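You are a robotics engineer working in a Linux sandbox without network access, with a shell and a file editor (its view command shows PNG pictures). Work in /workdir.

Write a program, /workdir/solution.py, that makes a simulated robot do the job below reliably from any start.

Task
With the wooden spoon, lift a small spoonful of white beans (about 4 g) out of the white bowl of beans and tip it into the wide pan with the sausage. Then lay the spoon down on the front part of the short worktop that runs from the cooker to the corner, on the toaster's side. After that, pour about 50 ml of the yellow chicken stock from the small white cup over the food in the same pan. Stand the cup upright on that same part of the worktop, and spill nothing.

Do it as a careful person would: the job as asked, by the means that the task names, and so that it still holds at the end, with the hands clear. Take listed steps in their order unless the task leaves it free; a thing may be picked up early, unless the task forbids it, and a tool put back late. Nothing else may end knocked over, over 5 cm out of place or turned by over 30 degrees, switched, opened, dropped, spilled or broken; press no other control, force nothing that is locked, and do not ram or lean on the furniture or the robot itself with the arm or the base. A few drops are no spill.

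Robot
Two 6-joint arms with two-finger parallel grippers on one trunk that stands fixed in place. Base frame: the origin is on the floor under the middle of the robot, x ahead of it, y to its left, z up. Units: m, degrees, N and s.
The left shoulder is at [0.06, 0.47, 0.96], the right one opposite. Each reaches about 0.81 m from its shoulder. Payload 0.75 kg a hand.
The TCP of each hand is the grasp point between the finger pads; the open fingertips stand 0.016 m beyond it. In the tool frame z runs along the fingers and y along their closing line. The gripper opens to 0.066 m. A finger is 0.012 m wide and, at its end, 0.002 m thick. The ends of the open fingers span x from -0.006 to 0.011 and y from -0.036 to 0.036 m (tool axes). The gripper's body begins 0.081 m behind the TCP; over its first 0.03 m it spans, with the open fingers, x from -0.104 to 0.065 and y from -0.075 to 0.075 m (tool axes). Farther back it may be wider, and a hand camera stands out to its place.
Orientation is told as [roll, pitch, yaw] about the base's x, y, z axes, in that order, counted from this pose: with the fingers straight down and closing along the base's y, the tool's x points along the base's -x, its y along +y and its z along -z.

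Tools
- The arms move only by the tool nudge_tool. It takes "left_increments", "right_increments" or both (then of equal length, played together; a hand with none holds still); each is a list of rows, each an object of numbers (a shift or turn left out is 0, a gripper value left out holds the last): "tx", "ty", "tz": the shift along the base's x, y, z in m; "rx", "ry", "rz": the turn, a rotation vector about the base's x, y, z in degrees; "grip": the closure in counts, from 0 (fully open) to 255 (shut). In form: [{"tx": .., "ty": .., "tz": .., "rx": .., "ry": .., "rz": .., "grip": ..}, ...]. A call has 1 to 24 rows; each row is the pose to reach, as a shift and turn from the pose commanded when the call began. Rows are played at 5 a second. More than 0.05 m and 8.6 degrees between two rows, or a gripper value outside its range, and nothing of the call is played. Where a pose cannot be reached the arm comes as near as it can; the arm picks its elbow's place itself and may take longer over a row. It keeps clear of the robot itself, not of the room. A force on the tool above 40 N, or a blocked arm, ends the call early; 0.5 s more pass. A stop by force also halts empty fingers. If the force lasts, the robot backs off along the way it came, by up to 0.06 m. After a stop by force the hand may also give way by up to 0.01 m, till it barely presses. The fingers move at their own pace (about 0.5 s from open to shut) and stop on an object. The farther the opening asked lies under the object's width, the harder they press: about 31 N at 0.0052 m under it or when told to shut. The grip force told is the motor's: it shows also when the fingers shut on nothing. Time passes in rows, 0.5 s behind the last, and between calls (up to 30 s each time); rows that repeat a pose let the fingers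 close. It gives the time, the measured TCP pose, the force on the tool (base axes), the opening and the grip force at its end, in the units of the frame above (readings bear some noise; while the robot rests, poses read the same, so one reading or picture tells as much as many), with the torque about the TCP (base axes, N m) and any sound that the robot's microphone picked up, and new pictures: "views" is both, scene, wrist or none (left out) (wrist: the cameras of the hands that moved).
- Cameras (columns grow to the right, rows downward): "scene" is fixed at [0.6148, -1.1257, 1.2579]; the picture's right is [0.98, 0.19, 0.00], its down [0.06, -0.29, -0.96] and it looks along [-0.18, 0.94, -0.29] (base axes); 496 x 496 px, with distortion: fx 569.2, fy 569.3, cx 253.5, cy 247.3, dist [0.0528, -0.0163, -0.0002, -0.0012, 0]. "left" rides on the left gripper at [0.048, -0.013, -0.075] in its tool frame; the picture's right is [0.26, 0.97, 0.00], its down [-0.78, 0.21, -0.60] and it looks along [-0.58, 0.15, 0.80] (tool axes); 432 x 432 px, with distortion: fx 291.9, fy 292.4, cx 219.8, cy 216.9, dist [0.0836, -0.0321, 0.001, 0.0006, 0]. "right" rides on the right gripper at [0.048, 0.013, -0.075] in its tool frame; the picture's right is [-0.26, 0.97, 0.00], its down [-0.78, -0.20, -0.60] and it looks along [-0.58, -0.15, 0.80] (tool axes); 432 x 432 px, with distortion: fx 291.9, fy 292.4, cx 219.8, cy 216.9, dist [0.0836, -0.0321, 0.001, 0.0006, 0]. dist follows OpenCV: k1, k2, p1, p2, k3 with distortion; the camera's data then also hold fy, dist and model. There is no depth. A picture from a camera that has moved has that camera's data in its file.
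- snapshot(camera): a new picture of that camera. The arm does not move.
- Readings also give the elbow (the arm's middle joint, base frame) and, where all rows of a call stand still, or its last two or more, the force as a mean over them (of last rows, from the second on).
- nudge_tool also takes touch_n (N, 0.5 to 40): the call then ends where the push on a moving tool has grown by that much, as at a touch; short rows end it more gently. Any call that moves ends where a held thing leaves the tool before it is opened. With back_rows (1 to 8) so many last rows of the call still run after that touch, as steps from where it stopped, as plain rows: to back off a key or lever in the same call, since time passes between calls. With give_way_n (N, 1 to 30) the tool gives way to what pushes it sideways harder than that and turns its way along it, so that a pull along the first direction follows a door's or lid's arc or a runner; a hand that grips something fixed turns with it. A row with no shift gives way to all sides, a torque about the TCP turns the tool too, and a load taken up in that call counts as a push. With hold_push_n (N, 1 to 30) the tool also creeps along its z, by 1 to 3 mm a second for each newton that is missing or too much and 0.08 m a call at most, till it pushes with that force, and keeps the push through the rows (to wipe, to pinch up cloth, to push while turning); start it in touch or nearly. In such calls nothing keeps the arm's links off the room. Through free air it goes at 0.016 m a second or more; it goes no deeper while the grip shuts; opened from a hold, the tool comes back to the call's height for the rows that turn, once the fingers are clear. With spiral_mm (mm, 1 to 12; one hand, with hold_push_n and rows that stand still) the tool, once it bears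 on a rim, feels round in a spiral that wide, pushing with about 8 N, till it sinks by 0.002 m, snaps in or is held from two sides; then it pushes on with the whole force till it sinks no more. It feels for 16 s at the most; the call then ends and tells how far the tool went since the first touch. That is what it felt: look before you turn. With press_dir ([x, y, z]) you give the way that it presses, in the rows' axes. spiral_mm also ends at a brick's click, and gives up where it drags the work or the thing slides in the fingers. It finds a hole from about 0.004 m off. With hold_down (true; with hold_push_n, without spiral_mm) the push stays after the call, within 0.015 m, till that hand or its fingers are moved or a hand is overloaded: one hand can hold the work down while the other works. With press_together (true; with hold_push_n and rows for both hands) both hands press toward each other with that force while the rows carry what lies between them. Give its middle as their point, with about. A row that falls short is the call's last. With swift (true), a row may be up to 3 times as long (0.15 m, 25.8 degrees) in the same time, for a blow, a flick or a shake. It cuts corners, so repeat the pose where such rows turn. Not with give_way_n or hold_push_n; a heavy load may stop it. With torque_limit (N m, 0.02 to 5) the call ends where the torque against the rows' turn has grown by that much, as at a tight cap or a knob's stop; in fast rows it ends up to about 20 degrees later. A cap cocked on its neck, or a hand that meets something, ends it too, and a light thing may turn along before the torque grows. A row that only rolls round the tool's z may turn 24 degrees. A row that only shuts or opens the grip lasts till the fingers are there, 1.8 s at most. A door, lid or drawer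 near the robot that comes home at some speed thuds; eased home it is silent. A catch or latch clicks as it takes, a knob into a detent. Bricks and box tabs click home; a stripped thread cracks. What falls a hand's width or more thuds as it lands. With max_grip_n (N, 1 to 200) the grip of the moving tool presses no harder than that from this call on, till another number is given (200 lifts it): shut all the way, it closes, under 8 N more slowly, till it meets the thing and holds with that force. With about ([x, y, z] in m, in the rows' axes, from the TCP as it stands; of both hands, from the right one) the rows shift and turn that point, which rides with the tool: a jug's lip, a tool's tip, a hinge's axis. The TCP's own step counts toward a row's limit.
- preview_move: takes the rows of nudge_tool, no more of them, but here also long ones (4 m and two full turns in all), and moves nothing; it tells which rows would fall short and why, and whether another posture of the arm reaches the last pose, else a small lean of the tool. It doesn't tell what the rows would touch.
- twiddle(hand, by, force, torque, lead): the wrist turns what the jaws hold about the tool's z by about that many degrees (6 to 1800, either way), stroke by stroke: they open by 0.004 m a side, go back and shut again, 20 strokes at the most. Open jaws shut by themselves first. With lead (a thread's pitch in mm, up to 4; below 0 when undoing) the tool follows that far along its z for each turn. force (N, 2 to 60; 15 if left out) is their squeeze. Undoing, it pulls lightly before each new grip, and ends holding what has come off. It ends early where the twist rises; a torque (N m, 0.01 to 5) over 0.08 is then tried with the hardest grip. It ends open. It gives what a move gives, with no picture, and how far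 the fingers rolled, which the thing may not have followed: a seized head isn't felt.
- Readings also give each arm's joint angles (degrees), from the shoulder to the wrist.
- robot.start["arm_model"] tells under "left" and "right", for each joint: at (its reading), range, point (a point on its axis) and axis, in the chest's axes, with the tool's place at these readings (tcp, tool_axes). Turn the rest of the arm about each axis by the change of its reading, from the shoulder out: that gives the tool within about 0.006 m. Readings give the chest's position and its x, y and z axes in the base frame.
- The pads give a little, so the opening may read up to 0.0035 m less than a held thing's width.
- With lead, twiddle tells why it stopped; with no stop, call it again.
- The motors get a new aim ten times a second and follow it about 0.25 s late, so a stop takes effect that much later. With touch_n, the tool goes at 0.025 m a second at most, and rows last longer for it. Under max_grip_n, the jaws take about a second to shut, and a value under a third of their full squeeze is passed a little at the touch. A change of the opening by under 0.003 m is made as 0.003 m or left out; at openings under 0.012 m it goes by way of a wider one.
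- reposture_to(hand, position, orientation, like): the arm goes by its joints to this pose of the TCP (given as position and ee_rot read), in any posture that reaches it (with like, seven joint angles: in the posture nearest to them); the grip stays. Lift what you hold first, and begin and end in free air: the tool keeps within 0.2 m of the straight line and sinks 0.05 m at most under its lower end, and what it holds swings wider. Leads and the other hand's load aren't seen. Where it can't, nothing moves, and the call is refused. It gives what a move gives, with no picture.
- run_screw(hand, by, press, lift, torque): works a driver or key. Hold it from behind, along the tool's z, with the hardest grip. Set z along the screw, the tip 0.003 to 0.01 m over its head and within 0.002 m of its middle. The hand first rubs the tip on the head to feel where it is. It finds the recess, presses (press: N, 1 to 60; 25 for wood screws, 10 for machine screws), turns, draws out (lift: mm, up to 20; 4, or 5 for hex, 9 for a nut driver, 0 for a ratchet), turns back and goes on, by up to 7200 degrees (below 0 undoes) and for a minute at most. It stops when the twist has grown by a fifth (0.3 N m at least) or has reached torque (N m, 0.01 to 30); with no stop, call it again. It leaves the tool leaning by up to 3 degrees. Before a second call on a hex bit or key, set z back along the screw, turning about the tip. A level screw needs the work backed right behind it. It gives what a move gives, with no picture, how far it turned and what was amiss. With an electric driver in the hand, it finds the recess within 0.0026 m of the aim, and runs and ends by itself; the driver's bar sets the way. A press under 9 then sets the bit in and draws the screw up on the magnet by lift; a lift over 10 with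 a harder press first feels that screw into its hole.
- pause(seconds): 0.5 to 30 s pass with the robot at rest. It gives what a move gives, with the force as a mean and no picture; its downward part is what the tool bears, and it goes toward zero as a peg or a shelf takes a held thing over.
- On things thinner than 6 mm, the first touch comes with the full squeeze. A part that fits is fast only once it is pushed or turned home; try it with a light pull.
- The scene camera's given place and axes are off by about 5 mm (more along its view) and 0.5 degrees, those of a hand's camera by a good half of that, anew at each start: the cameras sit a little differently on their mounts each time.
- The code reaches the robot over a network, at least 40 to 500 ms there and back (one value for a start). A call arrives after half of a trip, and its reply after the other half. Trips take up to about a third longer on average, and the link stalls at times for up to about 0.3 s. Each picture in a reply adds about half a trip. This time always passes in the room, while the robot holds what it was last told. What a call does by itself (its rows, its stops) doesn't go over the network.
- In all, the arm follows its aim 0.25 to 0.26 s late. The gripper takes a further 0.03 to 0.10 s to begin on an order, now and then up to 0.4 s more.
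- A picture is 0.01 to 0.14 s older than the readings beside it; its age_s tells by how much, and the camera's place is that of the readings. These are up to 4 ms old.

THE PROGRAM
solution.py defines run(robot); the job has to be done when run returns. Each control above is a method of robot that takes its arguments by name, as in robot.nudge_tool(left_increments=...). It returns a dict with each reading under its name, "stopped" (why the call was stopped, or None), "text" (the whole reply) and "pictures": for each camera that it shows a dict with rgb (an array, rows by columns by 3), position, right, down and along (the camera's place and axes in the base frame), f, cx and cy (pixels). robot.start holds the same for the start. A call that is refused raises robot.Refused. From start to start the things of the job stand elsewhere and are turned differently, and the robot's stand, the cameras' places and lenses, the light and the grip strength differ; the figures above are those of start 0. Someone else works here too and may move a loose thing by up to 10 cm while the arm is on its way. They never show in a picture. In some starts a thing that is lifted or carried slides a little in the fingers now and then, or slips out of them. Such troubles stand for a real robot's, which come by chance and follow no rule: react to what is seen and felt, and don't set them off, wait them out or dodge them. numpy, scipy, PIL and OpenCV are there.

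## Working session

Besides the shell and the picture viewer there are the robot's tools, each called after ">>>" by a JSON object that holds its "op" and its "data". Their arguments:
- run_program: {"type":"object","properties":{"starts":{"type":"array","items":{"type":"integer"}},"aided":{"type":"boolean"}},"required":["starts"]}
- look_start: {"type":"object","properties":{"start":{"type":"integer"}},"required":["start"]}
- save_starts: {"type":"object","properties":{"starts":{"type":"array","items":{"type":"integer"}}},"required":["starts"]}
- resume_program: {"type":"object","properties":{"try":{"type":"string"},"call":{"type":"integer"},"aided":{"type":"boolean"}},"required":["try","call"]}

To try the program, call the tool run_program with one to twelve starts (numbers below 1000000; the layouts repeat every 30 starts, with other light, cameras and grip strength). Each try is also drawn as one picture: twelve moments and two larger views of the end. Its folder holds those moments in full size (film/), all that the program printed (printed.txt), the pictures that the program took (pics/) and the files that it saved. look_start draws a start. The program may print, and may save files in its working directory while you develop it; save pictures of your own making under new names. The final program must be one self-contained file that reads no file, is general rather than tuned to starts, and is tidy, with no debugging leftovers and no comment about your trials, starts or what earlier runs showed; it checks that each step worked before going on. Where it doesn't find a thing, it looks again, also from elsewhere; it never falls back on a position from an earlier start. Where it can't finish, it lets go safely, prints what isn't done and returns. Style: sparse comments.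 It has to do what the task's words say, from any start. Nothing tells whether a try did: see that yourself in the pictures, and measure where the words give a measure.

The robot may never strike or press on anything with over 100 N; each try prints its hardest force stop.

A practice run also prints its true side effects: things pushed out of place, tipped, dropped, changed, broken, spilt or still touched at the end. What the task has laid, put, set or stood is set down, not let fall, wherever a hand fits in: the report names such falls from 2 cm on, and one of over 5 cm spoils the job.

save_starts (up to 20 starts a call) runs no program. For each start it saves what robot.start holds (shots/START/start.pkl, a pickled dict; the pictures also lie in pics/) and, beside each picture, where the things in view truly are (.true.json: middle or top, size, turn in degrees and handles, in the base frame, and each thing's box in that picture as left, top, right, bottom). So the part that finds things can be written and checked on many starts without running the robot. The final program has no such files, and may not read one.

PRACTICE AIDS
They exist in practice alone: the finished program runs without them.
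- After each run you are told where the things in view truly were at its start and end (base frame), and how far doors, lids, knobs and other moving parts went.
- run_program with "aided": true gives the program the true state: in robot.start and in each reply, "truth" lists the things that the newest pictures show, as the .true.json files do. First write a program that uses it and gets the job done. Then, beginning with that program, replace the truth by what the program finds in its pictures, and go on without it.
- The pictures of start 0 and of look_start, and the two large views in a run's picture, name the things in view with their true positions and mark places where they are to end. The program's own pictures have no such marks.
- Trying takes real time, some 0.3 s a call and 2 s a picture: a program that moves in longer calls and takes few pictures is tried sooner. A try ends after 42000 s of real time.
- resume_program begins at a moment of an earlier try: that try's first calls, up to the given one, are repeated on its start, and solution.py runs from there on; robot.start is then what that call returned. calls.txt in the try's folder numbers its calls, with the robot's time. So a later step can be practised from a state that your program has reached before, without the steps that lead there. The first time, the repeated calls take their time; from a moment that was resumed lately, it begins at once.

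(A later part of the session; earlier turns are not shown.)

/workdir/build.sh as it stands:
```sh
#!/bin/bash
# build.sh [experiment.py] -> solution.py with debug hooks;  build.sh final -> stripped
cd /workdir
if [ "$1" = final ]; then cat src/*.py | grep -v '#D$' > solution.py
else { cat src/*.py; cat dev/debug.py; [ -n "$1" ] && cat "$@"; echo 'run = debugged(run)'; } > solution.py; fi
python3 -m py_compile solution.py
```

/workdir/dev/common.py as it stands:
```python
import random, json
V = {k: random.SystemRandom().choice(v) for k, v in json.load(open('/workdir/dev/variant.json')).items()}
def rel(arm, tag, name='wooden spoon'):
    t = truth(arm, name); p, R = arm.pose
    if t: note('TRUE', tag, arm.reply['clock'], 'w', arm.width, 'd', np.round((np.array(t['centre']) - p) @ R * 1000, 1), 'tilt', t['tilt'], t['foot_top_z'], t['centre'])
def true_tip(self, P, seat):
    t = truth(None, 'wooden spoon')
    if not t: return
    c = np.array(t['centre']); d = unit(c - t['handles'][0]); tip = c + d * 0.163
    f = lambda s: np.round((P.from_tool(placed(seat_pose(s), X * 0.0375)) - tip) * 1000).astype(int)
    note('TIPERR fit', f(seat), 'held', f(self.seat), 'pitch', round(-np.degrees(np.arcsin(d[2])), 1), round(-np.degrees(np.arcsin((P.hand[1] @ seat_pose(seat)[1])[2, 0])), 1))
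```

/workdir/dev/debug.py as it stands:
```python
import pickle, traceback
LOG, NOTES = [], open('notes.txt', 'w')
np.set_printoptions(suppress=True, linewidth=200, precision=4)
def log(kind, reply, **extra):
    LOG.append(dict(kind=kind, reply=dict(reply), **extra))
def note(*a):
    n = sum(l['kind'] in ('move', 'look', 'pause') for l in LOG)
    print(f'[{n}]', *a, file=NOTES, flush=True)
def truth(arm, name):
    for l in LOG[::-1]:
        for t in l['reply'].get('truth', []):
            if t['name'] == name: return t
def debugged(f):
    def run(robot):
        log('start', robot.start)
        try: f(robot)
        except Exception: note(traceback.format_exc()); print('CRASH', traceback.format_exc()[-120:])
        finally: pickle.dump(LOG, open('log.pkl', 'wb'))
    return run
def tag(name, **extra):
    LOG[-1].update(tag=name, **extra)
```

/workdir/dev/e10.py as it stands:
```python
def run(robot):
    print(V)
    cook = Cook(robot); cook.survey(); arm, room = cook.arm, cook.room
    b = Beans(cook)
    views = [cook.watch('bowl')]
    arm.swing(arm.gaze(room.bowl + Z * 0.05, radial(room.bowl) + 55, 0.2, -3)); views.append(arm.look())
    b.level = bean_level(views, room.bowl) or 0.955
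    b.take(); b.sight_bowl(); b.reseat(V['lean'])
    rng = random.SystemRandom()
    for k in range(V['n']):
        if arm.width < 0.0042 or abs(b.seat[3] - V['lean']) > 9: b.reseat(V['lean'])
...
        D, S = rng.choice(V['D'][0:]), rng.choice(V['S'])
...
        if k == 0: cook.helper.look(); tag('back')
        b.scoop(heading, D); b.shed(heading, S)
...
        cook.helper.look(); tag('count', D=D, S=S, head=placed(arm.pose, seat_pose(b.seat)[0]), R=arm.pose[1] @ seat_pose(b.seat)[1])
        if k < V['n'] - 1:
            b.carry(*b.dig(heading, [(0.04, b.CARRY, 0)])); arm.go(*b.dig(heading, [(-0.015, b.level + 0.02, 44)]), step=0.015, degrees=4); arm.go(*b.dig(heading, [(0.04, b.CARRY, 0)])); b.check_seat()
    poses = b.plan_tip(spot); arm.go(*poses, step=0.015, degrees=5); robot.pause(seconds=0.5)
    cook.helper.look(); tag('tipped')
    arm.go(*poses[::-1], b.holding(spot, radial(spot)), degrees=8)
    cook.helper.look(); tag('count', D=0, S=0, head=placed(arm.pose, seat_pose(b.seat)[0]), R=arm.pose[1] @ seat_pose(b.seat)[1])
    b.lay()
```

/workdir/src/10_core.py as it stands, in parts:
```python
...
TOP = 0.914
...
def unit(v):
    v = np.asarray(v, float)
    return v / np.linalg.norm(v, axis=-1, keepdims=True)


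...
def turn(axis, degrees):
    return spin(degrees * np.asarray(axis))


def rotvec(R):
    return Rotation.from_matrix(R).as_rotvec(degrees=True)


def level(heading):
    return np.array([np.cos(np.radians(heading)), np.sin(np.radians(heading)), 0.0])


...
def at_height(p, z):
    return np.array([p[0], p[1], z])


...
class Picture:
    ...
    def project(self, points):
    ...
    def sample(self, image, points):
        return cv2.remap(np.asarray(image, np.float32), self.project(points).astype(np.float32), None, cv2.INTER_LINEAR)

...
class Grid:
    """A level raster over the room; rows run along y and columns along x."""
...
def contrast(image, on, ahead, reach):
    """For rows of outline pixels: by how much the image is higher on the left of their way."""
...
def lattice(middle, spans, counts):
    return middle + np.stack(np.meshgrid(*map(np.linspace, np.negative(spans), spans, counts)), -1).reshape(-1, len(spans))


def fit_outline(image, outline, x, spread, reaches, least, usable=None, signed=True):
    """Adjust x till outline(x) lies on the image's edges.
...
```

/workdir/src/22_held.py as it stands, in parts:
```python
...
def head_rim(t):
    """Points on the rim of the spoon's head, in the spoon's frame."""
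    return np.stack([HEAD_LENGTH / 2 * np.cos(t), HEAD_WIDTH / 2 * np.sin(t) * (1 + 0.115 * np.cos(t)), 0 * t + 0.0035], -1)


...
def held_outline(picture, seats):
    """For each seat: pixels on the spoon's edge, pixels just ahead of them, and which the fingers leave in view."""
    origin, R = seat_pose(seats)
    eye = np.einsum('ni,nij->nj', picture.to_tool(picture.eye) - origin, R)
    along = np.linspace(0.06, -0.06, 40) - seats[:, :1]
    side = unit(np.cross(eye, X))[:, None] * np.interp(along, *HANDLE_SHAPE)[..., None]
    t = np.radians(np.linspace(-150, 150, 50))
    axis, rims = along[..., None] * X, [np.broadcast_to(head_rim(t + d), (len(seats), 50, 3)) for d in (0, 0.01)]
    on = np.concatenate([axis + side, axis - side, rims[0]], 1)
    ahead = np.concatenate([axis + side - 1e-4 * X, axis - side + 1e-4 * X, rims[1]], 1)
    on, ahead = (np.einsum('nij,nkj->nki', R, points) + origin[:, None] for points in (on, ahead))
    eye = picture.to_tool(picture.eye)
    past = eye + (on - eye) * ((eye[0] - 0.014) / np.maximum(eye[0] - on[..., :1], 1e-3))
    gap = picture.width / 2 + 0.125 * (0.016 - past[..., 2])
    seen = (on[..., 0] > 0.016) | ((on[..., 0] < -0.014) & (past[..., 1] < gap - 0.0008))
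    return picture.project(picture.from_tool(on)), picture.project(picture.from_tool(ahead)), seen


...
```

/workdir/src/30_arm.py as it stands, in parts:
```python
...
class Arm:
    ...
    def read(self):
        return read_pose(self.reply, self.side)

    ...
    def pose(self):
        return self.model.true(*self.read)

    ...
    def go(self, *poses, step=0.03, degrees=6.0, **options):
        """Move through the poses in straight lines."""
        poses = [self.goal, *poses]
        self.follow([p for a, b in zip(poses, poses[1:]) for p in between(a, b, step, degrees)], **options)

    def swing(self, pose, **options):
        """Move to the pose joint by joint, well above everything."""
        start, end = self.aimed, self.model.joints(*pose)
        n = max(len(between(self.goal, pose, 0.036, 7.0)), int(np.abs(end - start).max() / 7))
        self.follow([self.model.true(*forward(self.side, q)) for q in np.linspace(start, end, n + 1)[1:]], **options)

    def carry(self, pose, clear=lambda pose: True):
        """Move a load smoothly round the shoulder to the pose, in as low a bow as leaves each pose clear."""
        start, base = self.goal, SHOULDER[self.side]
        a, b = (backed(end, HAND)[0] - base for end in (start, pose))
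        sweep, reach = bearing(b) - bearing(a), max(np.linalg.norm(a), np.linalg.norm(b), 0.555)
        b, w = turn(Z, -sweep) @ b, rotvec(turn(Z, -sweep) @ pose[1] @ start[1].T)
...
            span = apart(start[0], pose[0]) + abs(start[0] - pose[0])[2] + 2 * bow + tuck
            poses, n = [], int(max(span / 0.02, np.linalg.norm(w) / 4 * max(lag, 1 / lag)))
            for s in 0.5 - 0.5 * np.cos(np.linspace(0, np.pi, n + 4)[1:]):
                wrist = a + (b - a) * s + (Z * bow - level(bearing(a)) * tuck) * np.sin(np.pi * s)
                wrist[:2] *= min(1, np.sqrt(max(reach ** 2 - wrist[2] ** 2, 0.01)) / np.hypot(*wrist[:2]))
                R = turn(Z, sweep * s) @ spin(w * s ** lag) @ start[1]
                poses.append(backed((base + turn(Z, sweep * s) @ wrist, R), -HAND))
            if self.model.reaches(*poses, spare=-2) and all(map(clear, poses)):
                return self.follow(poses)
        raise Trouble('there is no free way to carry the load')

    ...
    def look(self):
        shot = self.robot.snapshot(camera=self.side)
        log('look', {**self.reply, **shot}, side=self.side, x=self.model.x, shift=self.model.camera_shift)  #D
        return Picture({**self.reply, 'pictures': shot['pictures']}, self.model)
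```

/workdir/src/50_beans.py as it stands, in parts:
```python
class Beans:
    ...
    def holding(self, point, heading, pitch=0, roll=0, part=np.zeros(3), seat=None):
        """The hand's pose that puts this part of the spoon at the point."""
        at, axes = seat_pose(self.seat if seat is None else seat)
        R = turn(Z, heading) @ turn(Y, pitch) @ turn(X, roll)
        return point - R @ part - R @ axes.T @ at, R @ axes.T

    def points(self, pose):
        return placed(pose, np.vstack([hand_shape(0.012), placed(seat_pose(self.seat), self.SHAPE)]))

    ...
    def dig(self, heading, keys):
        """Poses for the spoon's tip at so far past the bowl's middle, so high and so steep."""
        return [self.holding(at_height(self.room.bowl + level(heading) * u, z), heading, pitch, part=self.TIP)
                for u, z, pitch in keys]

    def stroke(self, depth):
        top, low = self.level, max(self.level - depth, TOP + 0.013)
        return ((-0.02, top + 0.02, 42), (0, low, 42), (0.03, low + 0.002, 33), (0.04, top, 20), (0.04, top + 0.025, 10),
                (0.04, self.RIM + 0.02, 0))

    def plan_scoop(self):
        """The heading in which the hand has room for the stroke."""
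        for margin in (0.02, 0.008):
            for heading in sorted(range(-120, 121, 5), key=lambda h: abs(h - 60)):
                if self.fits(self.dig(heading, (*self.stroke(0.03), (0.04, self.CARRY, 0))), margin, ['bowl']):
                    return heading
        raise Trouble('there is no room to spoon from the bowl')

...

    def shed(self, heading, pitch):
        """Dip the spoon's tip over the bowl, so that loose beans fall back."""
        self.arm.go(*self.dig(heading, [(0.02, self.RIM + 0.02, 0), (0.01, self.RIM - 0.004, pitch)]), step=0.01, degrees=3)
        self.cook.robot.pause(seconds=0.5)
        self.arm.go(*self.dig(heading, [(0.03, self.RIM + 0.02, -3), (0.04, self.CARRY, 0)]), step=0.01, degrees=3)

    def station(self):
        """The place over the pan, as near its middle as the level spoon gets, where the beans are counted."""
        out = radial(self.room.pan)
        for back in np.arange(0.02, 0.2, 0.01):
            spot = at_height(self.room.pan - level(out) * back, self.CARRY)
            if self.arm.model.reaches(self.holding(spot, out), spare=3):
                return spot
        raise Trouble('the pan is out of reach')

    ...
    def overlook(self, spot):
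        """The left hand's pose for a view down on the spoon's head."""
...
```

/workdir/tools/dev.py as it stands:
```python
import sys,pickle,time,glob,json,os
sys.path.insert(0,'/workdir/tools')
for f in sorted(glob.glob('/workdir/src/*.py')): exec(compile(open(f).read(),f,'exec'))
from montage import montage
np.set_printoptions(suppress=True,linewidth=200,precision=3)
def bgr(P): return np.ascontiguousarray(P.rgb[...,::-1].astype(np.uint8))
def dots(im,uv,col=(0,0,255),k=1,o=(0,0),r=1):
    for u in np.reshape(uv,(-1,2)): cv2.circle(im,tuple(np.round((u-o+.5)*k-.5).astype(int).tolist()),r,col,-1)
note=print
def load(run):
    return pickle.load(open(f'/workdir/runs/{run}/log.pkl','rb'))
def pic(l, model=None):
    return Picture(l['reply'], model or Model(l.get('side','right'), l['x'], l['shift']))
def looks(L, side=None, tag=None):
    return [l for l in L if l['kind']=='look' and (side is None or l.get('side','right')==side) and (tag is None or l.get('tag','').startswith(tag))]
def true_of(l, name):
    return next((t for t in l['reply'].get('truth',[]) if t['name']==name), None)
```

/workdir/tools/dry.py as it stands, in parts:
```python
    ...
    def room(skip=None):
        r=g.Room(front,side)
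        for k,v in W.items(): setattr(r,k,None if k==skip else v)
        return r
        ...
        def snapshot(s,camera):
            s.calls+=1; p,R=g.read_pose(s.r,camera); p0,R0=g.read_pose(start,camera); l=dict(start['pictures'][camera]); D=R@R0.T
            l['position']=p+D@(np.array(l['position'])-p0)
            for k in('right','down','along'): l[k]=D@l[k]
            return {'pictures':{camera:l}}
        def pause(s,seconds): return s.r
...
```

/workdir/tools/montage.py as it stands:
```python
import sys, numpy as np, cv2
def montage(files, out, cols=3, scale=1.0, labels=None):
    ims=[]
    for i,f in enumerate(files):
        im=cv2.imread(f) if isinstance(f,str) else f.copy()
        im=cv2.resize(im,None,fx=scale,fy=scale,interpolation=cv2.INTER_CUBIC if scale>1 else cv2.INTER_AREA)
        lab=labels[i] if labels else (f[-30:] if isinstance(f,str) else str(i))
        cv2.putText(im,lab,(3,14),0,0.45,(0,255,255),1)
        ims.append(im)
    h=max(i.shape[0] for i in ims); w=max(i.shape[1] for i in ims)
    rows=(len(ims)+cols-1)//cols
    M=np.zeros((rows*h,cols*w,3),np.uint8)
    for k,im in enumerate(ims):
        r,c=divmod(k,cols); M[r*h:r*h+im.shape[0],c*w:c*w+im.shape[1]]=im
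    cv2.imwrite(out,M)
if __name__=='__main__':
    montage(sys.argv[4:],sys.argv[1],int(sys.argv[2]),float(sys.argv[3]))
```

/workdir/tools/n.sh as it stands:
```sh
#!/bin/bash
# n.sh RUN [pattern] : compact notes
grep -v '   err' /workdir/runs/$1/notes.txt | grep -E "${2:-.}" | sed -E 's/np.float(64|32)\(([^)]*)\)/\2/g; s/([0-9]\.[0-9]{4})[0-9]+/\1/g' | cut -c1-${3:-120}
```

View /workdir/view/a.png

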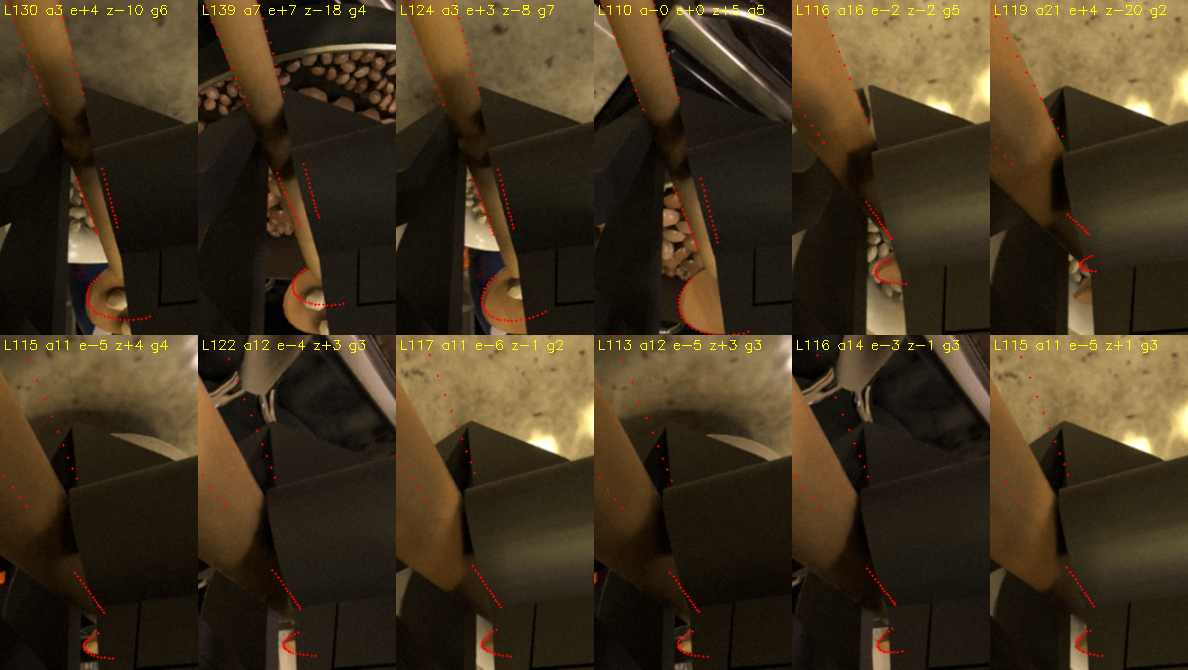

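```bash
cd /workdir && python3 - <<'E'
s=open('src/22_held.py').read()
s=s.replace("(on[..., 0] < -0.014) & (past[..., 1] < gap - 0.0008))","(on[..., 0] < -0.014) & (past[..., 1] < gap - 0.0008) & (on[..., 1] < 0.002))")
open('src/22_held.py','w').write(s)
s=open('src/30_arm.py').read()
s=s.replace('''        b, w = turn(Z, -sweep) @ b, rotvec(turn(Z, -sweep) @ pose[1] @ start[1].T)
        for bow, tuck, lag in product(np.arange(0, 0.13, 0.02), (0, 0.04, 0.08, 0.12), (1, 0.5, 2)):
''','''        b, short = turn(Z, -sweep) @ b, rotvec(turn(Z, -sweep) @ pose[1] @ start[1].T)
        turns = [short, short - 360 * unit(short)] if np.linalg.norm(short) > 150 else [short]
        for bow, tuck, lag, w in product(np.arange(0, 0.13, 0.02), (0, 0.04, 0.08, 0.12), (1, 0.5, 2), turns):
''')
open('src/30_arm.py','w').write(s)
s=open('src/50_beans.py').read()
old=s[s.index("    def stroke(self"):s.index("    def plan_scoop(self")]
new='''    def stroke(self, depth):
        """The tip slides in along the spoon's own line, since a push from the side turns it in the fingers."""
        top, low = self.level, max(self.level - depth, TOP + 0.014)
        return ((-0.028, top + 0.014, 46), (-0.002, top - 0.011, 42), (0.02, low, 36), (0.04, low + 0.003, 31),
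                (0.042, top, 21), (0.04, top + 0.025, 10), (0.04, self.RIM + 0.02, 0))

'''
s=s.replace(old,new)
open('src/50_beans.py','w').write(s)
E
echo '{"extra":[0],"rate":[2.0],"lean":[20],"n":[6],"D":[[0.016,0.02,0.024]],"S":[[12,18,24]]}' > dev/variant.json
sed -i "s/abs(b.seat\[3\] - V\['lean'\]) > 9/not -7 < b.seat[3] - V['lean'] < 7/" dev/e10.py
./build.sh dev/common.py dev/e10.py && OMP_NUM_THREADS=1 python3 tools/dry.py '[22,15,28,10,0,1]' '[0]' | cut -c1-200
```

```text
6 runs 0 bad; rows 1191.0 calls 172.0
```

>>> {"op": "run_program", "data": {"starts": [4,0,22], "aided": true}}

```text
start 4: the program ran to its end; ended at 436 s after 217 calls; force stops 0; side effects: none; picture: runs/019_start4/film.png
truly, at the start (base frame, m): wooden spoon middle [0.352, -0.402, 0.92], turned 93.0 degrees; bean bowl middle [0.478, -0.49, 0.95], turned -90.0 degrees; saute pan middle [0.316, -0.006, 0.967], turned -171.0 degrees; short worktop top [0.47, -0.44, 0.914], turned -90.0 degrees; small white cup middle [0.499, -0.281, 0.95], turned -155.0 degrees; phone middle [0.375, 0.645, 0.918], turned -72.0 degrees; saucepan middle [0.626, 0.47, 0.992], turned 142.0 degrees; toaster cancel button middle [0.595, -0.518, 0.952], slid to -0.0 (shut 0.0, open 0.002)
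truly, at the end (base frame, m): wooden spoon middle [0.359, -0.373, 0.92], turned 90.0 degrees; bean bowl middle [0.479, -0.491, 0.95], turned -92.0 degrees; saute pan middle [0.316, -0.006, 0.967], turned -171.0 degrees; short worktop top [0.47, -0.44, 0.914], turned -90.0 degrees; small white cup middle [0.499, -0.281, 0.95], turned -155.0 degrees; toaster cancel button middle [0.595, -0.518, 0.952], slid to -0.0 (shut 0.0, open 0.002); gadget drawer middle [0.521, -0.418, 0.786], slid to 0.0 (shut 0.0, open 0.38); salt pig middle [0.651, -0.299, 0.973], turned -108.0 degrees; toaster browning dial middle [0.583, -0.577, 0.952], turned to 100.0 degrees (shut 0.0, open 250.0); microwave time dial middle [0.54, 0.15, 1.487], turned to 0.0 degrees (shut 0.0, open 240.0); cube salt shaker middle [0.676, -0.383, 0.933], turned -86.0 degrees; cube pepper shaker middle [0.68, -0.422, 0.933], turned -81.0 degrees; toaster lever middle [0.696, -0.562, 1.04], slid to -0.0 (shut 0.0, open 0.076); rear right ring knob middle [0.832, 0.038, 1.135], turned to 0.0 degrees (shut 0.0, open 165.0); toaster middle [0.727, -0.567, 1.009], turned -98.0 degrees; oven dial middle [0.83, 0.134, 1.135], turned to 0.0 degrees (shut 0.0, open 260.0)
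truly, parts that move: toaster cancel button slides from 0 (shut) to 2 (open) mm: -0 at the start, -0 to -0 on the way, -0 at the end; toaster browning dial turns from 0 (shut) to 250 (open) degrees: 100 at the start, 100 to 100 on the way, 100 at the end; gadget drawer slides from 0 (shut) to 380 (open) mm: 0 at the start, 0 to 0 on the way, 0 at the end; toaster lever slides from 0 (shut) to 76 (open) mm: -0 at the start, -0 to -0 on the way, -0 at the end; oven dial turns from 0 (shut) to 260 (open) degrees: 0 at the start, 0 to 0 on the way, 0 at the end; rear right ring knob turns from 0 (shut) to 165 (open) degrees: 0 at the start, 0 to 0 on the way, 0 at the end; front right ring knob turns from 0 (shut) to 165 (open) degrees: 0 at the start, 0 to 0 on the way, 0 at the end; microwave time dial turns from 0 (shut) to 240 (open) degrees: 0 at the start, 0 to 0 on the way, 0 at the end
{'extra': 0, 'rate': 2.0, 'lean': 20, 'n': 6, 'D': [0.016, 0.02, 0.024], 'S': [12, 18, 24]}

start 0: the program ran to its end; ended at 104 s after 67 calls; force stops 0; side effects: spilled 11 ml or g; wooden spoon is still touched; something was spilt; picture: runs/019_start0/film.png
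truly, at the start (base frame, m): wooden spoon middle [0.402, -0.352, 0.92], turned 93.0 degrees; bean bowl middle [0.532, -0.484, 0.95], turned 83.0 degrees; saute pan middle [0.455, 0.054, 0.967], turned -154.0 degrees; short worktop top [0.52, -0.39, 0.914], turned -90.0 degrees; small white cup middle [0.509, -0.331, 0.95], turned -128.0 degrees; phone middle [0.425, 0.695, 0.918], turned -72.0 degrees
truly, at the end (base frame, m): wooden spoon middle [0.472, -0.591, 1.033], turned 60.0 degrees; bean bowl middle [0.532, -0.484, 0.95], turned 83.0 degrees; saute pan middle [0.455, 0.054, 0.967], turned -154.0 degrees; small white cup middle [0.509, -0.331, 0.95], turned -128.0 degrees; toaster browning dial middle [0.633, -0.527, 0.952], turned to 100.0 degrees (shut 0.0, open 250.0); toaster cancel button middle [0.645, -0.468, 0.952], slid to -0.0 (shut 0.0, open 0.002); toaster lever middle [0.746, -0.512, 1.04], slid to -0.0 (shut 0.0, open 0.076); toaster middle [0.777, -0.517, 1.009], turned -98.0 degrees; cube pepper shaker middle [0.73, -0.372, 0.933], turned -81.0 degrees; cube salt shaker middle [0.726, -0.333, 0.933], turned -86.0 degrees; rear right ring knob middle [0.882, 0.088, 1.135], turned to 0.0 degrees (shut 0.0, open 165.0); oven dial middle [0.88, 0.184, 1.135], turned to 0.0 degrees (shut 0.0, open 260.0); salt pig middle [0.701, -0.249, 0.973], turned -108.0 degrees
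truly, parts that move: toaster cancel button slides from 0 (shut) to 2 (open) mm: -0 at the start, -0 to -0 on the way, -0 at the end; toaster browning dial turns from 0 (shut) to 250 (open) degrees: 100 at the start, 100 to 100 on the way, 100 at the end; gadget drawer slides from 0 (shut) to 380 (open) mm: 0 at the start, 0 to 0 on the way, 0 at the end; toaster lever slides from 0 (shut) to 76 (open) mm: -0 at the start, -0 to -0 on the way, -0 at the end; oven dial turns from 0 (shut) to 260 (open) degrees: 0 at the start, 0 to 0 on the way, 0 at the end; rear right ring knob turns from 0 (shut) to 165 (open) degrees: 0 at the start, 0 to 0 on the way, 0 at the end
{'extra': 0, 'rate': 2.0, 'lean': 20, 'n': 6, 'D': [0.016, 0.02, 0.024], 'S': [12, 18, 24]}
CRASH 
    raise Trouble('there is no free way to carry the load')
<run_path>.Trouble: there is no free way to carry the load

start 22: the program ran to its end; ended at 414 s after 231 calls; force stops 0; side effects: none; picture: runs/019_start22/film.png
truly, at the start (base frame, m): wooden spoon middle [0.395, -0.295, 0.92], turned -98.0 degrees; bean bowl middle [0.528, -0.44, 0.95], turned -90.0 degrees; saute pan middle [0.372, 0.056, 0.967], turned 178.0 degrees; short worktop top [0.52, -0.39, 0.914], turned -90.0 degrees; small white cup middle [0.586, -0.278, 0.95], turned 35.0 degrees; phone middle [0.425, 0.695, 0.918], turned -72.0 degrees
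truly, at the end (base frame, m): wooden spoon middle [0.411, -0.338, 0.92], turned 101.0 degrees; bean bowl middle [0.529, -0.442, 0.95], turned -95.0 degrees; saute pan middle [0.372, 0.056, 0.967], turned 178.0 degrees; short worktop top [0.52, -0.39, 0.914], turned -90.0 degrees; small white cup middle [0.586, -0.278, 0.95], turned 35.0 degrees; toaster cancel button middle [0.645, -0.468, 0.952], slid to -0.0 (shut 0.0, open 0.002); toaster browning dial middle [0.633, -0.527, 0.952], turned to 100.0 degrees (shut 0.0, open 250.0); salt pig middle [0.701, -0.249, 0.973], turned -108.0 degrees; toaster lever middle [0.746, -0.512, 1.04], slid to -0.0 (shut 0.0, open 0.076); toaster middle [0.777, -0.517, 1.009], turned -98.0 degrees
truly, parts that move: toaster cancel button slides from 0 (shut) to 2 (open) mm: -0 at the start, -0 to -0 on the way, -0 at the end; toaster browning dial turns from 0 (shut) to 250 (open) degrees: 100 at the start, 100 to 100 on the way, 100 at the end; gadget drawer slides from 0 (shut) to 380 (open) mm: 0 at the start, 0 to 0 on the way, 0 at the end; toaster lever slides from 0 (shut) to 76 (open) mm: -0 at the start, -0 to -0 on the way, -0 at the end; rear right ring knob turns from 0 (shut) to 165 (open) degrees: 0 at the start, 0 to 0 on the way, 0 at the end; front right ring knob turns from 0 (shut) to 165 (open) degrees: 0 at the start, 0 to 0 on the way, 0 at the end
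{'extra': 0, 'rate': 2.0, 'lean': 20, 'n': 6, 'D': [0.016, 0.02, 0.024], 'S': [12, 18, 24]}
```

```bash
cd /workdir && for r in 019_start4 019_start0 019_start22; do echo == $r; grep -E 'seat|TIPERR|bowl |stopped' runs/$r/notes.txt | python3 -c "
import sys,re
out=[]
for l in sys.stdin:
    n=l[1:l.index(']')]; v=[float(x) for x in re.findall(r'-?\d+\.?\d*(?:e-?\d+)?',l[l.index(']')+1:])]
    if ' seat ' in l: out.append(('\n' if 'True' in l else '')+f\"{n}:L{v[0]*1000:.0f}a{v[3]:.0f}g{v[6]*10:.0f}w{v[7]*1e4:.0f}\")
    elif 'TIPERR' in l: out[-1]+=f'e{v[-1]-v[-2]:+.0f}'
    elif 'None' in l or 'stopped' in l: out.append(l.strip()[:30])
print(' '.join(out))"; done
cat > /tmp/cnt.py <<'E'
exec(open('/workdir/tools/dev.py').read())
import sys
ims=[];lab=[]
for run in sys.argv[1:]:
    L=load(run)
    for l in looks(L,tag='count'):
        P=pic(l); u,v=np.clip(P.project(l['head']),75,357).astype(int)
        ims.append(bgr(P)[v-75:v+75,u-75:u+75]); lab.append(f"{run[9:]} D{l['D']*1000:.0f} S{l['S']}")
montage(ims,'/workdir/view/a.png',7,1.25,lab)
E
python3 /tmp/cnt.py 019_start4 019_start22 019_start0
```

```text
== 019_start4

40:L105a-0g8w93e-0 [42] bowl 0.18 None [0.478, -0 46:L105a-0g9w93e-1 
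56:L113a20g9w64e-1 62:L109a21g8w64e-0 67:L111a15g8w61e-0 72:L110a16g5w61e+0 78:L109a15g9w61e-0 82:L110a15g9w61e-1 87:L112a12g8w61e-1 92:L117a15g5w64e+2 98:L114a13g8w61e+0 100:L114a12g9w61e+0 
108:L111a20g7w64e-0 112:L110a21g8w64e-0 117:L107a15g7w64e-0 122:L106a15g5w64e-0 128:L108a15g8w64e-1 132:L107a16g8w64e-0 137:L111a14g8w64e+0 142:L106a14g6w64e-0 148:L107a13g8w64e-0 152:L112a15g9w64e+0 157:L112a10g7w61e+0 162:L123a15g5w64e+4 168:L110a10g8w61e-0 170:L110a10g8w61e-1 
180:L115a20g8w64e-0 184:L111a21g8w64e-0 189:L110a12g8w61e+1 194:L107a12g5w61e+0 200:L100a11g6w61e-1 203:L107a11g8w64e-0
== 019_start0
== 019_start22

38:L112a1g8w93e+1 [44] bowl 0.18 None [0.528, -0 48:L108a1g8w93e-0 
58:L105a20g8w64e-2 64:L110a21g8w64e+0 69:L105a10g7w64e-1 74:L104a12g5w64e+1 80:L104a11g8w64e-0 82:L104a10g8w64e-1 
92:L110a20g8w61e-0 96:L114a20g8w61e-0 101:L113a15g7w61e-1 106:L114a14g6w61e+0 112:L112a13g8w61e-0 114:L112a13g8w61e-1 
124:L114a20g8w61e-1 128:L116a21g8w61e-1 133:L114a14g7w61e-1 138:L115a29g4w61e+14 144:L114a16g8w61e+1 148:L117a15g8w61e-0 153:L114a12g8w61e-0 158:L110a12g6w61e-0 164:L113a12g8w61e-1 166:L111a12g8w61e-1 
175:L114a20g8w61e-1 179:L114a21g8w61e-0 184:L114a16g7w61e+0 189:L113a16g6w61e-0 195:L111a16g8w61e-1 199:L116a17g8w61e-1 203:L115a20g8w61e+0 208:L114a22g6w61e+2 214:L111a19g7w61e-1 217:L109a19g9w61e-0Traceback (most recent call last):
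  File "<string>", line 5, in <module>
    n=l[1:l.index(']')]; v=[float(x) for x in re.findall(r'-?\d+\.?\d*(?:e-?\d+)?',l[l.index(']')+1:])]
          ~~~~~~~^^^^^
ValueError: substring not found
```

View /workdir/view/a.png

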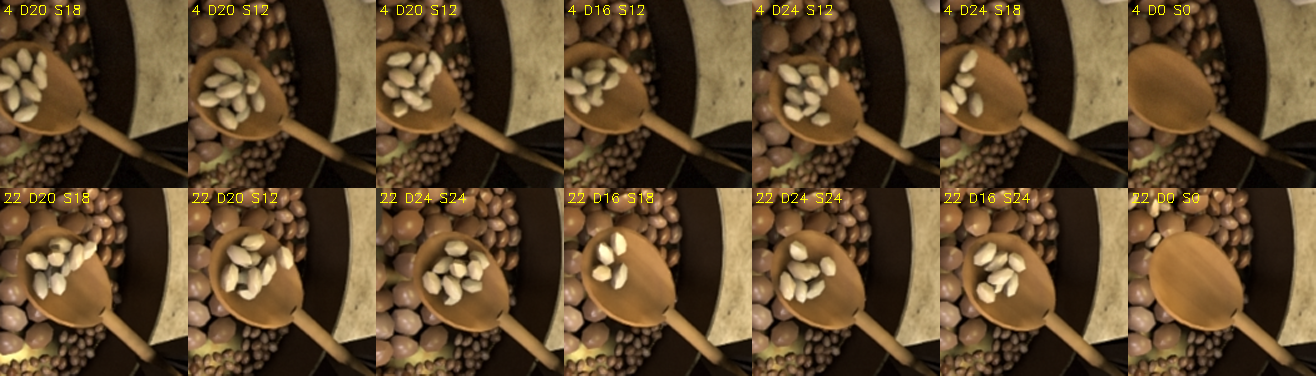

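```bash
cd /workdir && tools/n.sh 019_start0 'seat|TIPERR|rest|bowl' 130 | tail -14; python3 - <<'E'
exec(open('/workdir/tools/dev.py').read())
L=load('019_start0')
ims=[bgr(pic(l)) for l in looks(L,tag='seat')[-2:]]+sorted(glob.glob('runs/019_start0/film/*.png'))[-2:]
montage(ims,'view/a.png',4,0.8)
for l in L[-7:]:
    r=l['reply']; t=true_of(l,'wooden spoon'); print(l['kind'],r['clock'],r['right_position'],r['right_width'],r['right_finger_force'],t and (t['centre'],t['tilt']))
E
```

```text
[37] seat True [ 0.105  -0.0004  0.0062 -0.4094 -0.2209  0.2304] 0.8472 0.0092
[37] TIPERR fit [ 2 -9  6] held [ 1 -4  2] pitch 0.7 -0.3
[39] bowl 0.18 None [0.532, -0.484, 0.95]
[41] bowl 0.26 [ 0.5316 -0.4891  0.914 ] [0.532, -0.484, 0.95]
[41] rest 0.02 115 0.03
[43] seat False [ 0.1074 -0.0004  0.0085 -0.4556 -0.2079  0.0291] 0.8888 0.0092
[43] TIPERR fit [ 1 -6  4] held [ 2 -9  6] pitch 0.7 0.2
[53] seat True [ 0.1103 -0.0005 -0.0034 20.1249  0.0406  3.765 ] 0.8472 0.0065
[53] TIPERR fit [  2 -10   5] held [ 2 -9  3] pitch 0.7 -0.1
[59] seat False [ 0.1136 -0.0003 -0.0027 21.2304 -0.2223  4.961 ] 0.8611 0.0065
[59] TIPERR fit [-1 -5  1] held [-1 -4  6] pitch 45.9 45.9
[64] seat False [ 0.1125  0.0001 -0.0028  8.794   0.2494 11.0577] 0.75 0.0062
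[64] TIPERR fit [-1 -8  3] held [ -1  -8 -26] pitch -10.3 -10.8
    b.carry(b.holding(spot, radial(spot))); b.check_seat()
move 86.9 [0.4681, -0.6011, 1.0688] 0.0065 31.1 ([0.464, -0.608, 1.082], 47)
move 87.9 [0.4681, -0.601, 1.0688] 0.0065 31.0 ([0.464, -0.608, 1.082], 47)
move 93.4 [0.4821, -0.5705, 0.9947] 0.0062 31.1 ([0.475, -0.582, 0.997], 9)
move 95.7 [0.4799, -0.5766, 0.9947] 0.0062 30.6 ([0.472, -0.587, 0.992], 12)
look 95.7 [0.4799, -0.5766, 0.9947] 0.0062 30.6 ([0.471, -0.587, 0.992], 12)
move 99.4 [0.4693, -0.5949, 1.032] 0.0062 31.2 ([0.463, -0.605, 1.04], 25)
move 104.3 [0.48, -0.5797, 1.0313] 0.0062 30.8 ([0.472, -0.591, 1.032], 5)
```

View /workdir/view/a.png

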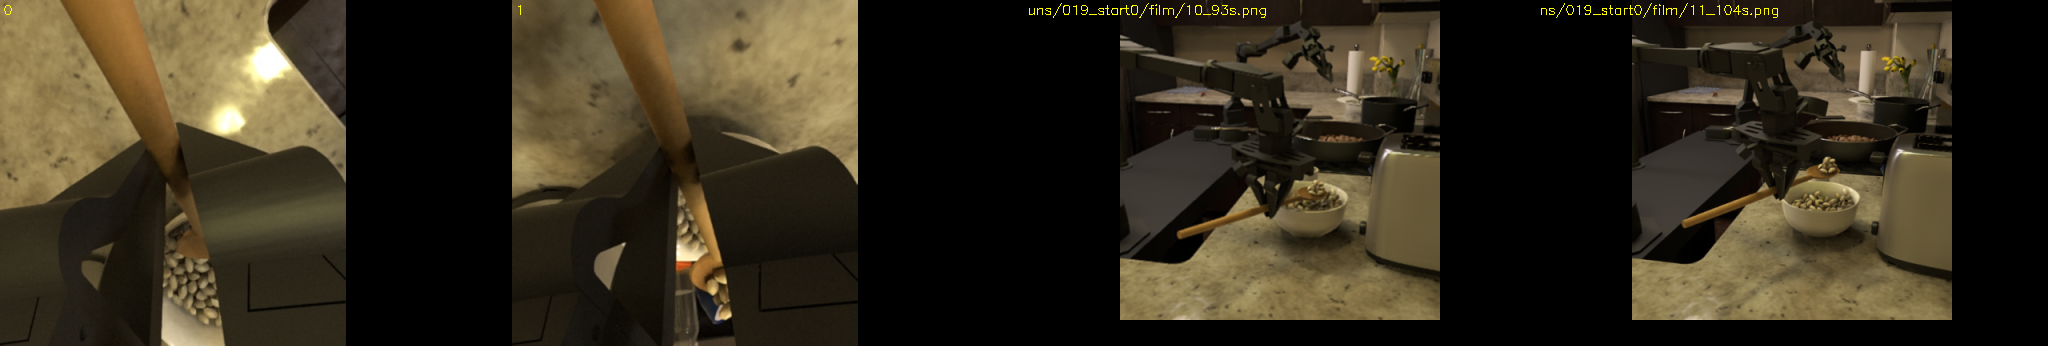

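```bash
cd /workdir && grep -n 'seat False' runs/019_start22/notes.txt | cut -c1-14 | tr '\n' ' '; python3 - <<'E'
exec(open('/workdir/tools/dev.py').read())
for run in ('019_start22','019_start4'):
    L=load(run); calls=[l.split() for l in open(f'runs/{run}/calls.txt')]
    for l in looks(L,tag='count'):
        print(run,l['D'],l['S'],[c[0] for c in calls if abs(float(c[1])-l['reply']['clock'])<2.5 and c[3]=='snapshot'])
E
cat > dev/r2.py <<'E'
def run(robot):
    robot.snapshot(camera='left')
E
./build.sh dev/r2.py
```

```text
41:[48] seat F 57:[64] seat F 62:[69] seat F 67:[74] seat F 72:[80] seat F 76:[82] seat F 92:[96] seat F 97:[101] seat  102:[106] seat 107:[112] seat 111:[114] seat 127:[128] seat 132:[133] seat 137:[138] seat 142:[144] seat 147:[148] seat 152:[153] seat 157:[158] seat 162:[164] seat 166:[166] seat 181:[179] seat 186:[184] seat 191:[189] seat 196:[195] seat 201:[199] seat 205:[203] seat 210:[208] seat 215:[214] seat 219:[217] seat 019_start22 0.02 18 ['61']
019_start22 0.02 12 ['93']
019_start22 0.024 24 ['126']
019_start22 0.016 18 ['147']
019_start22 0.024 24 ['179']
019_start22 0.016 24 ['200']
019_start22 0 0 ['200']
019_start4 0.02 18 ['59']
019_start4 0.02 12 ['79']
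019_start4 0.02 12 ['110']
019_start4 0.016 12 ['131']
019_start4 0.024 12 ['152']
019_start4 0.024 18 ['185']
019_start4 0 0 ['185']
```

```bash
cd /workdir && sed -n '160,164p;193,196p' runs/019_start22/calls.txt; sed -n '72,75p' runs/019_start4/calls.txt
```

```text
160 286.7 s nudge_tool
161 288.0 s nudge_tool
162 288.1 s snapshot
163 288.6 s snapshot
164 294.2 s nudge_tool
193 344.3 s nudge_tool
194 344.5 s snapshot
195 344.9 s snapshot
196 350.5 s nudge_tool
72 121.4 s nudge_tool
73 121.7 s snapshot
74 122.3 s snapshot
75 128.2 s nudge_tool
```

>>> {"op": "resume_program", "data": {"try": "019_start22", "call": 163}}

```text
start 22: the program ran to its end; ended at 289 s after 1 calls; force stops 0; side effects: spilled 4 ml or g; wooden spoon is still touched; something was spilt; picture: runs/020_start22/film.png
truly, at the start (base frame, m): wooden spoon middle [0.395, -0.295, 0.92], turned -98.0 degrees; bean bowl middle [0.528, -0.44, 0.95], turned -90.0 degrees; saute pan middle [0.372, 0.056, 0.967], turned 178.0 degrees; short worktop top [0.52, -0.39, 0.914], turned -90.0 degrees; small white cup middle [0.586, -0.278, 0.95], turned 35.0 degrees; phone middle [0.425, 0.695, 0.918], turned -72.0 degrees
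truly, at the end (base frame, m): wooden spoon middle [0.384, -0.066, 1.036], turned 51.0 degrees; bean bowl middle [0.529, -0.441, 0.95], turned -93.0 degrees; saute pan middle [0.372, 0.056, 0.967], turned 178.0 degrees; short worktop top [0.52, -0.39, 0.914], turned -90.0 degrees; small white cup middle [0.586, -0.278, 0.95], turned 35.0 degrees; salt pig middle [0.701, -0.249, 0.973], turned -108.0 degrees
truly, parts that move: toaster cancel button slides from 0 (shut) to 2 (open) mm: -0 at the start, -0 to -0 on the way, -0 at the end; toaster browning dial turns from 0 (shut) to 250 (open) degrees: 100 at the start, 100 to 100 on the way, 100 at the end; gadget drawer slides from 0 (shut) to 380 (open) mm: 0 at the start, 0 to 0 on the way, 0 at the end; toaster lever slides from 0 (shut) to 76 (open) mm: -0 at the start, -0 to -0 on the way, -0 at the end
```

>>> {"op": "resume_program", "data": {"try": "019_start22", "call": 195}}

```text
start 22: the program ran to its end; ended at 345 s after 1 calls; force stops 0; side effects: spilled 7 ml or g; wooden spoon is still touched; something was spilt; picture: runs/021_start22/film.png
truly, at the start (base frame, m): wooden spoon middle [0.395, -0.295, 0.92], turned -98.0 degrees; bean bowl middle [0.528, -0.44, 0.95], turned -90.0 degrees; saute pan middle [0.372, 0.056, 0.967], turned 178.0 degrees; short worktop top [0.52, -0.39, 0.914], turned -90.0 degrees; small white cup middle [0.586, -0.278, 0.95], turned 35.0 degrees; phone middle [0.425, 0.695, 0.918], turned -72.0 degrees
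truly, at the end (base frame, m): wooden spoon middle [0.382, -0.066, 1.037], turned 52.0 degrees; bean bowl middle [0.529, -0.442, 0.95], turned -94.0 degrees; saute pan middle [0.372, 0.056, 0.967], turned 178.0 degrees; short worktop top [0.52, -0.39, 0.914], turned -90.0 degrees; small white cup middle [0.586, -0.278, 0.95], turned 35.0 degrees; salt pig middle [0.701, -0.249, 0.973], turned -108.0 degrees
truly, parts that move: toaster browning dial turns from 0 (shut) to 250 (open) degrees: 100 at the start, 100 to 100 on the way, 100 at the end; toaster cancel button slides from 0 (shut) to 2 (open) mm: -0 at the start, -0 to -0 on the way, -0 at the end; toaster lever slides from 0 (shut) to 76 (open) mm: -0 at the start, -0 to -0 on the way, -0 at the end
```

>>> {"op": "resume_program", "data": {"try": "019_start4", "call": 74}}

```text
start 4: the program ran to its end; ended at 123 s after 1 calls; force stops 0; side effects: spilled 10 ml or g; wooden spoon is still touched; something was spilt; picture: runs/022_start4/film.png
truly, at the start (base frame, m): wooden spoon middle [0.352, -0.402, 0.92], turned 93.0 degrees; bean bowl middle [0.478, -0.49, 0.95], turned -90.0 degrees; saute pan middle [0.316, -0.006, 0.967], turned -171.0 degrees; short worktop top [0.47, -0.44, 0.914], turned -90.0 degrees; small white cup middle [0.499, -0.281, 0.95], turned -155.0 degrees; phone middle [0.375, 0.645, 0.918], turned -72.0 degrees; saucepan middle [0.626, 0.47, 0.992], turned 142.0 degrees; toaster cancel button middle [0.595, -0.518, 0.952], slid to -0.0 (shut 0.0, open 0.002)
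truly, at the end (base frame, m): wooden spoon middle [0.329, -0.104, 1.036], turned 54.0 degrees; bean bowl middle [0.478, -0.49, 0.95], turned -90.0 degrees; saute pan middle [0.316, -0.006, 0.967], turned -171.0 degrees; short worktop top [0.47, -0.44, 0.914], turned -90.0 degrees; small white cup middle [0.499, -0.281, 0.95], turned -155.0 degrees; microwave time dial middle [0.54, 0.15, 1.487], turned to 0.0 degrees (shut 0.0, open 240.0); salt pig middle [0.651, -0.299, 0.973], turned -108.0 degrees; rear right ring knob middle [0.832, 0.038, 1.135], turned to 0.0 degrees (shut 0.0, open 165.0); oven dial middle [0.83, 0.134, 1.135], turned to 0.0 degrees (shut 0.0, open 260.0); front right ring knob middle [0.832, -0.036, 1.135], turned to 0.0 degrees (shut 0.0, open 165.0); gadget drawer middle [0.521, -0.418, 0.786], slid to 0.0 (shut 0.0, open 0.38)
truly, parts that move: toaster cancel button slides from 0 (shut) to 2 (open) mm: -0 at the start, -0 to -0 on the way, -0 at the end; toaster browning dial turns from 0 (shut) to 250 (open) degrees: 100 at the start, 100 to 100 on the way, 100 at the end; gadget drawer slides from 0 (shut) to 380 (open) mm: 0 at the start, 0 to 0 on the way, 0 at the end; toaster lever slides from 0 (shut) to 76 (open) mm: -0 at the start, -0 to -0 on the way, -0 at the end; oven dial turns from 0 (shut) to 260 (open) degrees: 0 at the start, 0 to 0 on the way, 0 at the end; rear right ring knob turns from 0 (shut) to 165 (open) degrees: 0 at the start, 0 to 0 on the way, 0 at the end; front right ring knob turns from 0 (shut) to 165 (open) degrees: 0 at the start, 0 to 0 on the way, 0 at the end; microwave time dial turns from 0 (shut) to 240 (open) degrees: 0 at the start, 0 to 0 on the way, 0 at the end
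```

```bash
cd /workdir
cat > src/23_count.py <<'E'


DISH = Grid(-0.044, 0.044, -0.032, 0.032, 0.0005)


def find_dish(picture, head, axes):
    """The spoon's head as seen from straight above, or None."""
    r, _, b = np.moveaxis(cv2.GaussianBlur(picture.rgb, (0, 0), 0.8), 2, 0)
    image = (r - b) / np.percentile(r - b, 99)
    t = np.radians(np.linspace(-160, 160, 60))

    def outline(v):
        return [picture.project(v[..., None, :3] + head_rim(t + d) @ axes.T @ turn(Z, -v.flat[3])) for d in (0, 0.01)]

    places = lattice(np.r_[head, 0], (0.06, 0.06, 0.015, 0), (41, 41, 3, 1))
    place = places[np.clip(contrast(image, *outline(places), 4), -0.1, 0.3).sum(1).argmax()]
    place, good = fit_outline(image, outline, place, np.array([0.004, 0.004, 0.01, 4]), (6, 4, 3), 0.03)
    note('dish', np.round(place - np.r_[head, 0], 3), good.mean())  #D
    if good.mean() < 0.45:
        return None
    return picture.sample(picture.rgb, place[:3] + DISH.points(0.0035) @ (turn(Z, place[3]) @ axes).T)
E
cat > /tmp/cnt.py <<'E'
exec(open('/workdir/tools/dev.py').read())
import sys
ims=[];lab=[];note=lambda *a:None
for run in sys.argv[1:]:
    L=load(run)
    for l in looks(L,tag='count'):
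        if not l['D']: continue
        d=find_dish(pic(l),l['head'],l['R'])
        ims.append(np.ascontiguousarray(d[...,::-1]).astype(np.uint8) if d is not None else np.zeros((128,176,3),np.uint8)); lab.append(f"{run[9:]} D{l['D']*1000:.0f} S{l['S']}")
montage(ims,'/workdir/view/a.png',8,1.0,lab)
E
python3 /tmp/cnt.py 019_start4 019_start22 018_start4
python3 - <<'E'
s=open('/workdir/src/50_beans.py').read()
old=s[s.index("    def shed(self"):s.index("    def station(self")]
new='''    def shed(self, heading, pitch):
        """Dip and rock the spoon over the bowl, so that loose beans fall back."""
        spot = at_height(self.room.bowl - level(heading) * 0.005, self.RIM + 0.022)
        self.arm.go(*(self.holding(spot, heading, 5, roll) for roll in (12, -12, 0)), step=0.012, degrees=6)
        self.arm.go(*self.dig(heading, [(0.02, self.RIM + 0.01, pitch / 2), (0.01, self.RIM - 0.006, pitch)]), step=0.01, degrees=3)
        self.cook.robot.pause(seconds=0.5)
        self.arm.go(*self.dig(heading, [(0.03, self.RIM + 0.02, 0), (0.04, self.CARRY, 0)]), step=0.012, degrees=5)

'''
s=s.replace(old,new).replace("(-0.002, top - 0.011, 42), (0.02, low, 36)","(-0.028 + (top - low) + 0.006, (top + 2 * low) / 3 + 0.003, 42), (0.02, low, 36)")
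open('/workdir/src/50_beans.py','w').write(s)
s=open('/workdir/dev/e10.py').read()
s=s.replace("heading = b.plan_scoop(); spot = b.station()","heading = b.plan_scoop()").replace("        cook.helper.swing(b.overlook(spot))\n        if k == 0: cook.helper.look(); tag('back')\n","")
s=s.replace("b.shed(heading, S)\n","b.shed(heading, S); spot = b.station(); cook.helper.swing(b.overlook(spot))\n")
open('/workdir/dev/e10.py','w').write(s)
E
echo '{"extra":[0],"rate":[2.0],"lean":[20],"n":[8],"D":[[0.008,0.011,0.014,0.017]],"S":[[20,28,34]]}' > dev/variant.json
./build.sh dev/common.py dev/e10.py && OMP_NUM_THREADS=1 python3 tools/dry.py '[22,15,10,0,1,3,7,2]' '[0]' | cut -c1-200
```

```text
8 runs 0 bad; rows 1557.0 calls 216.0
```

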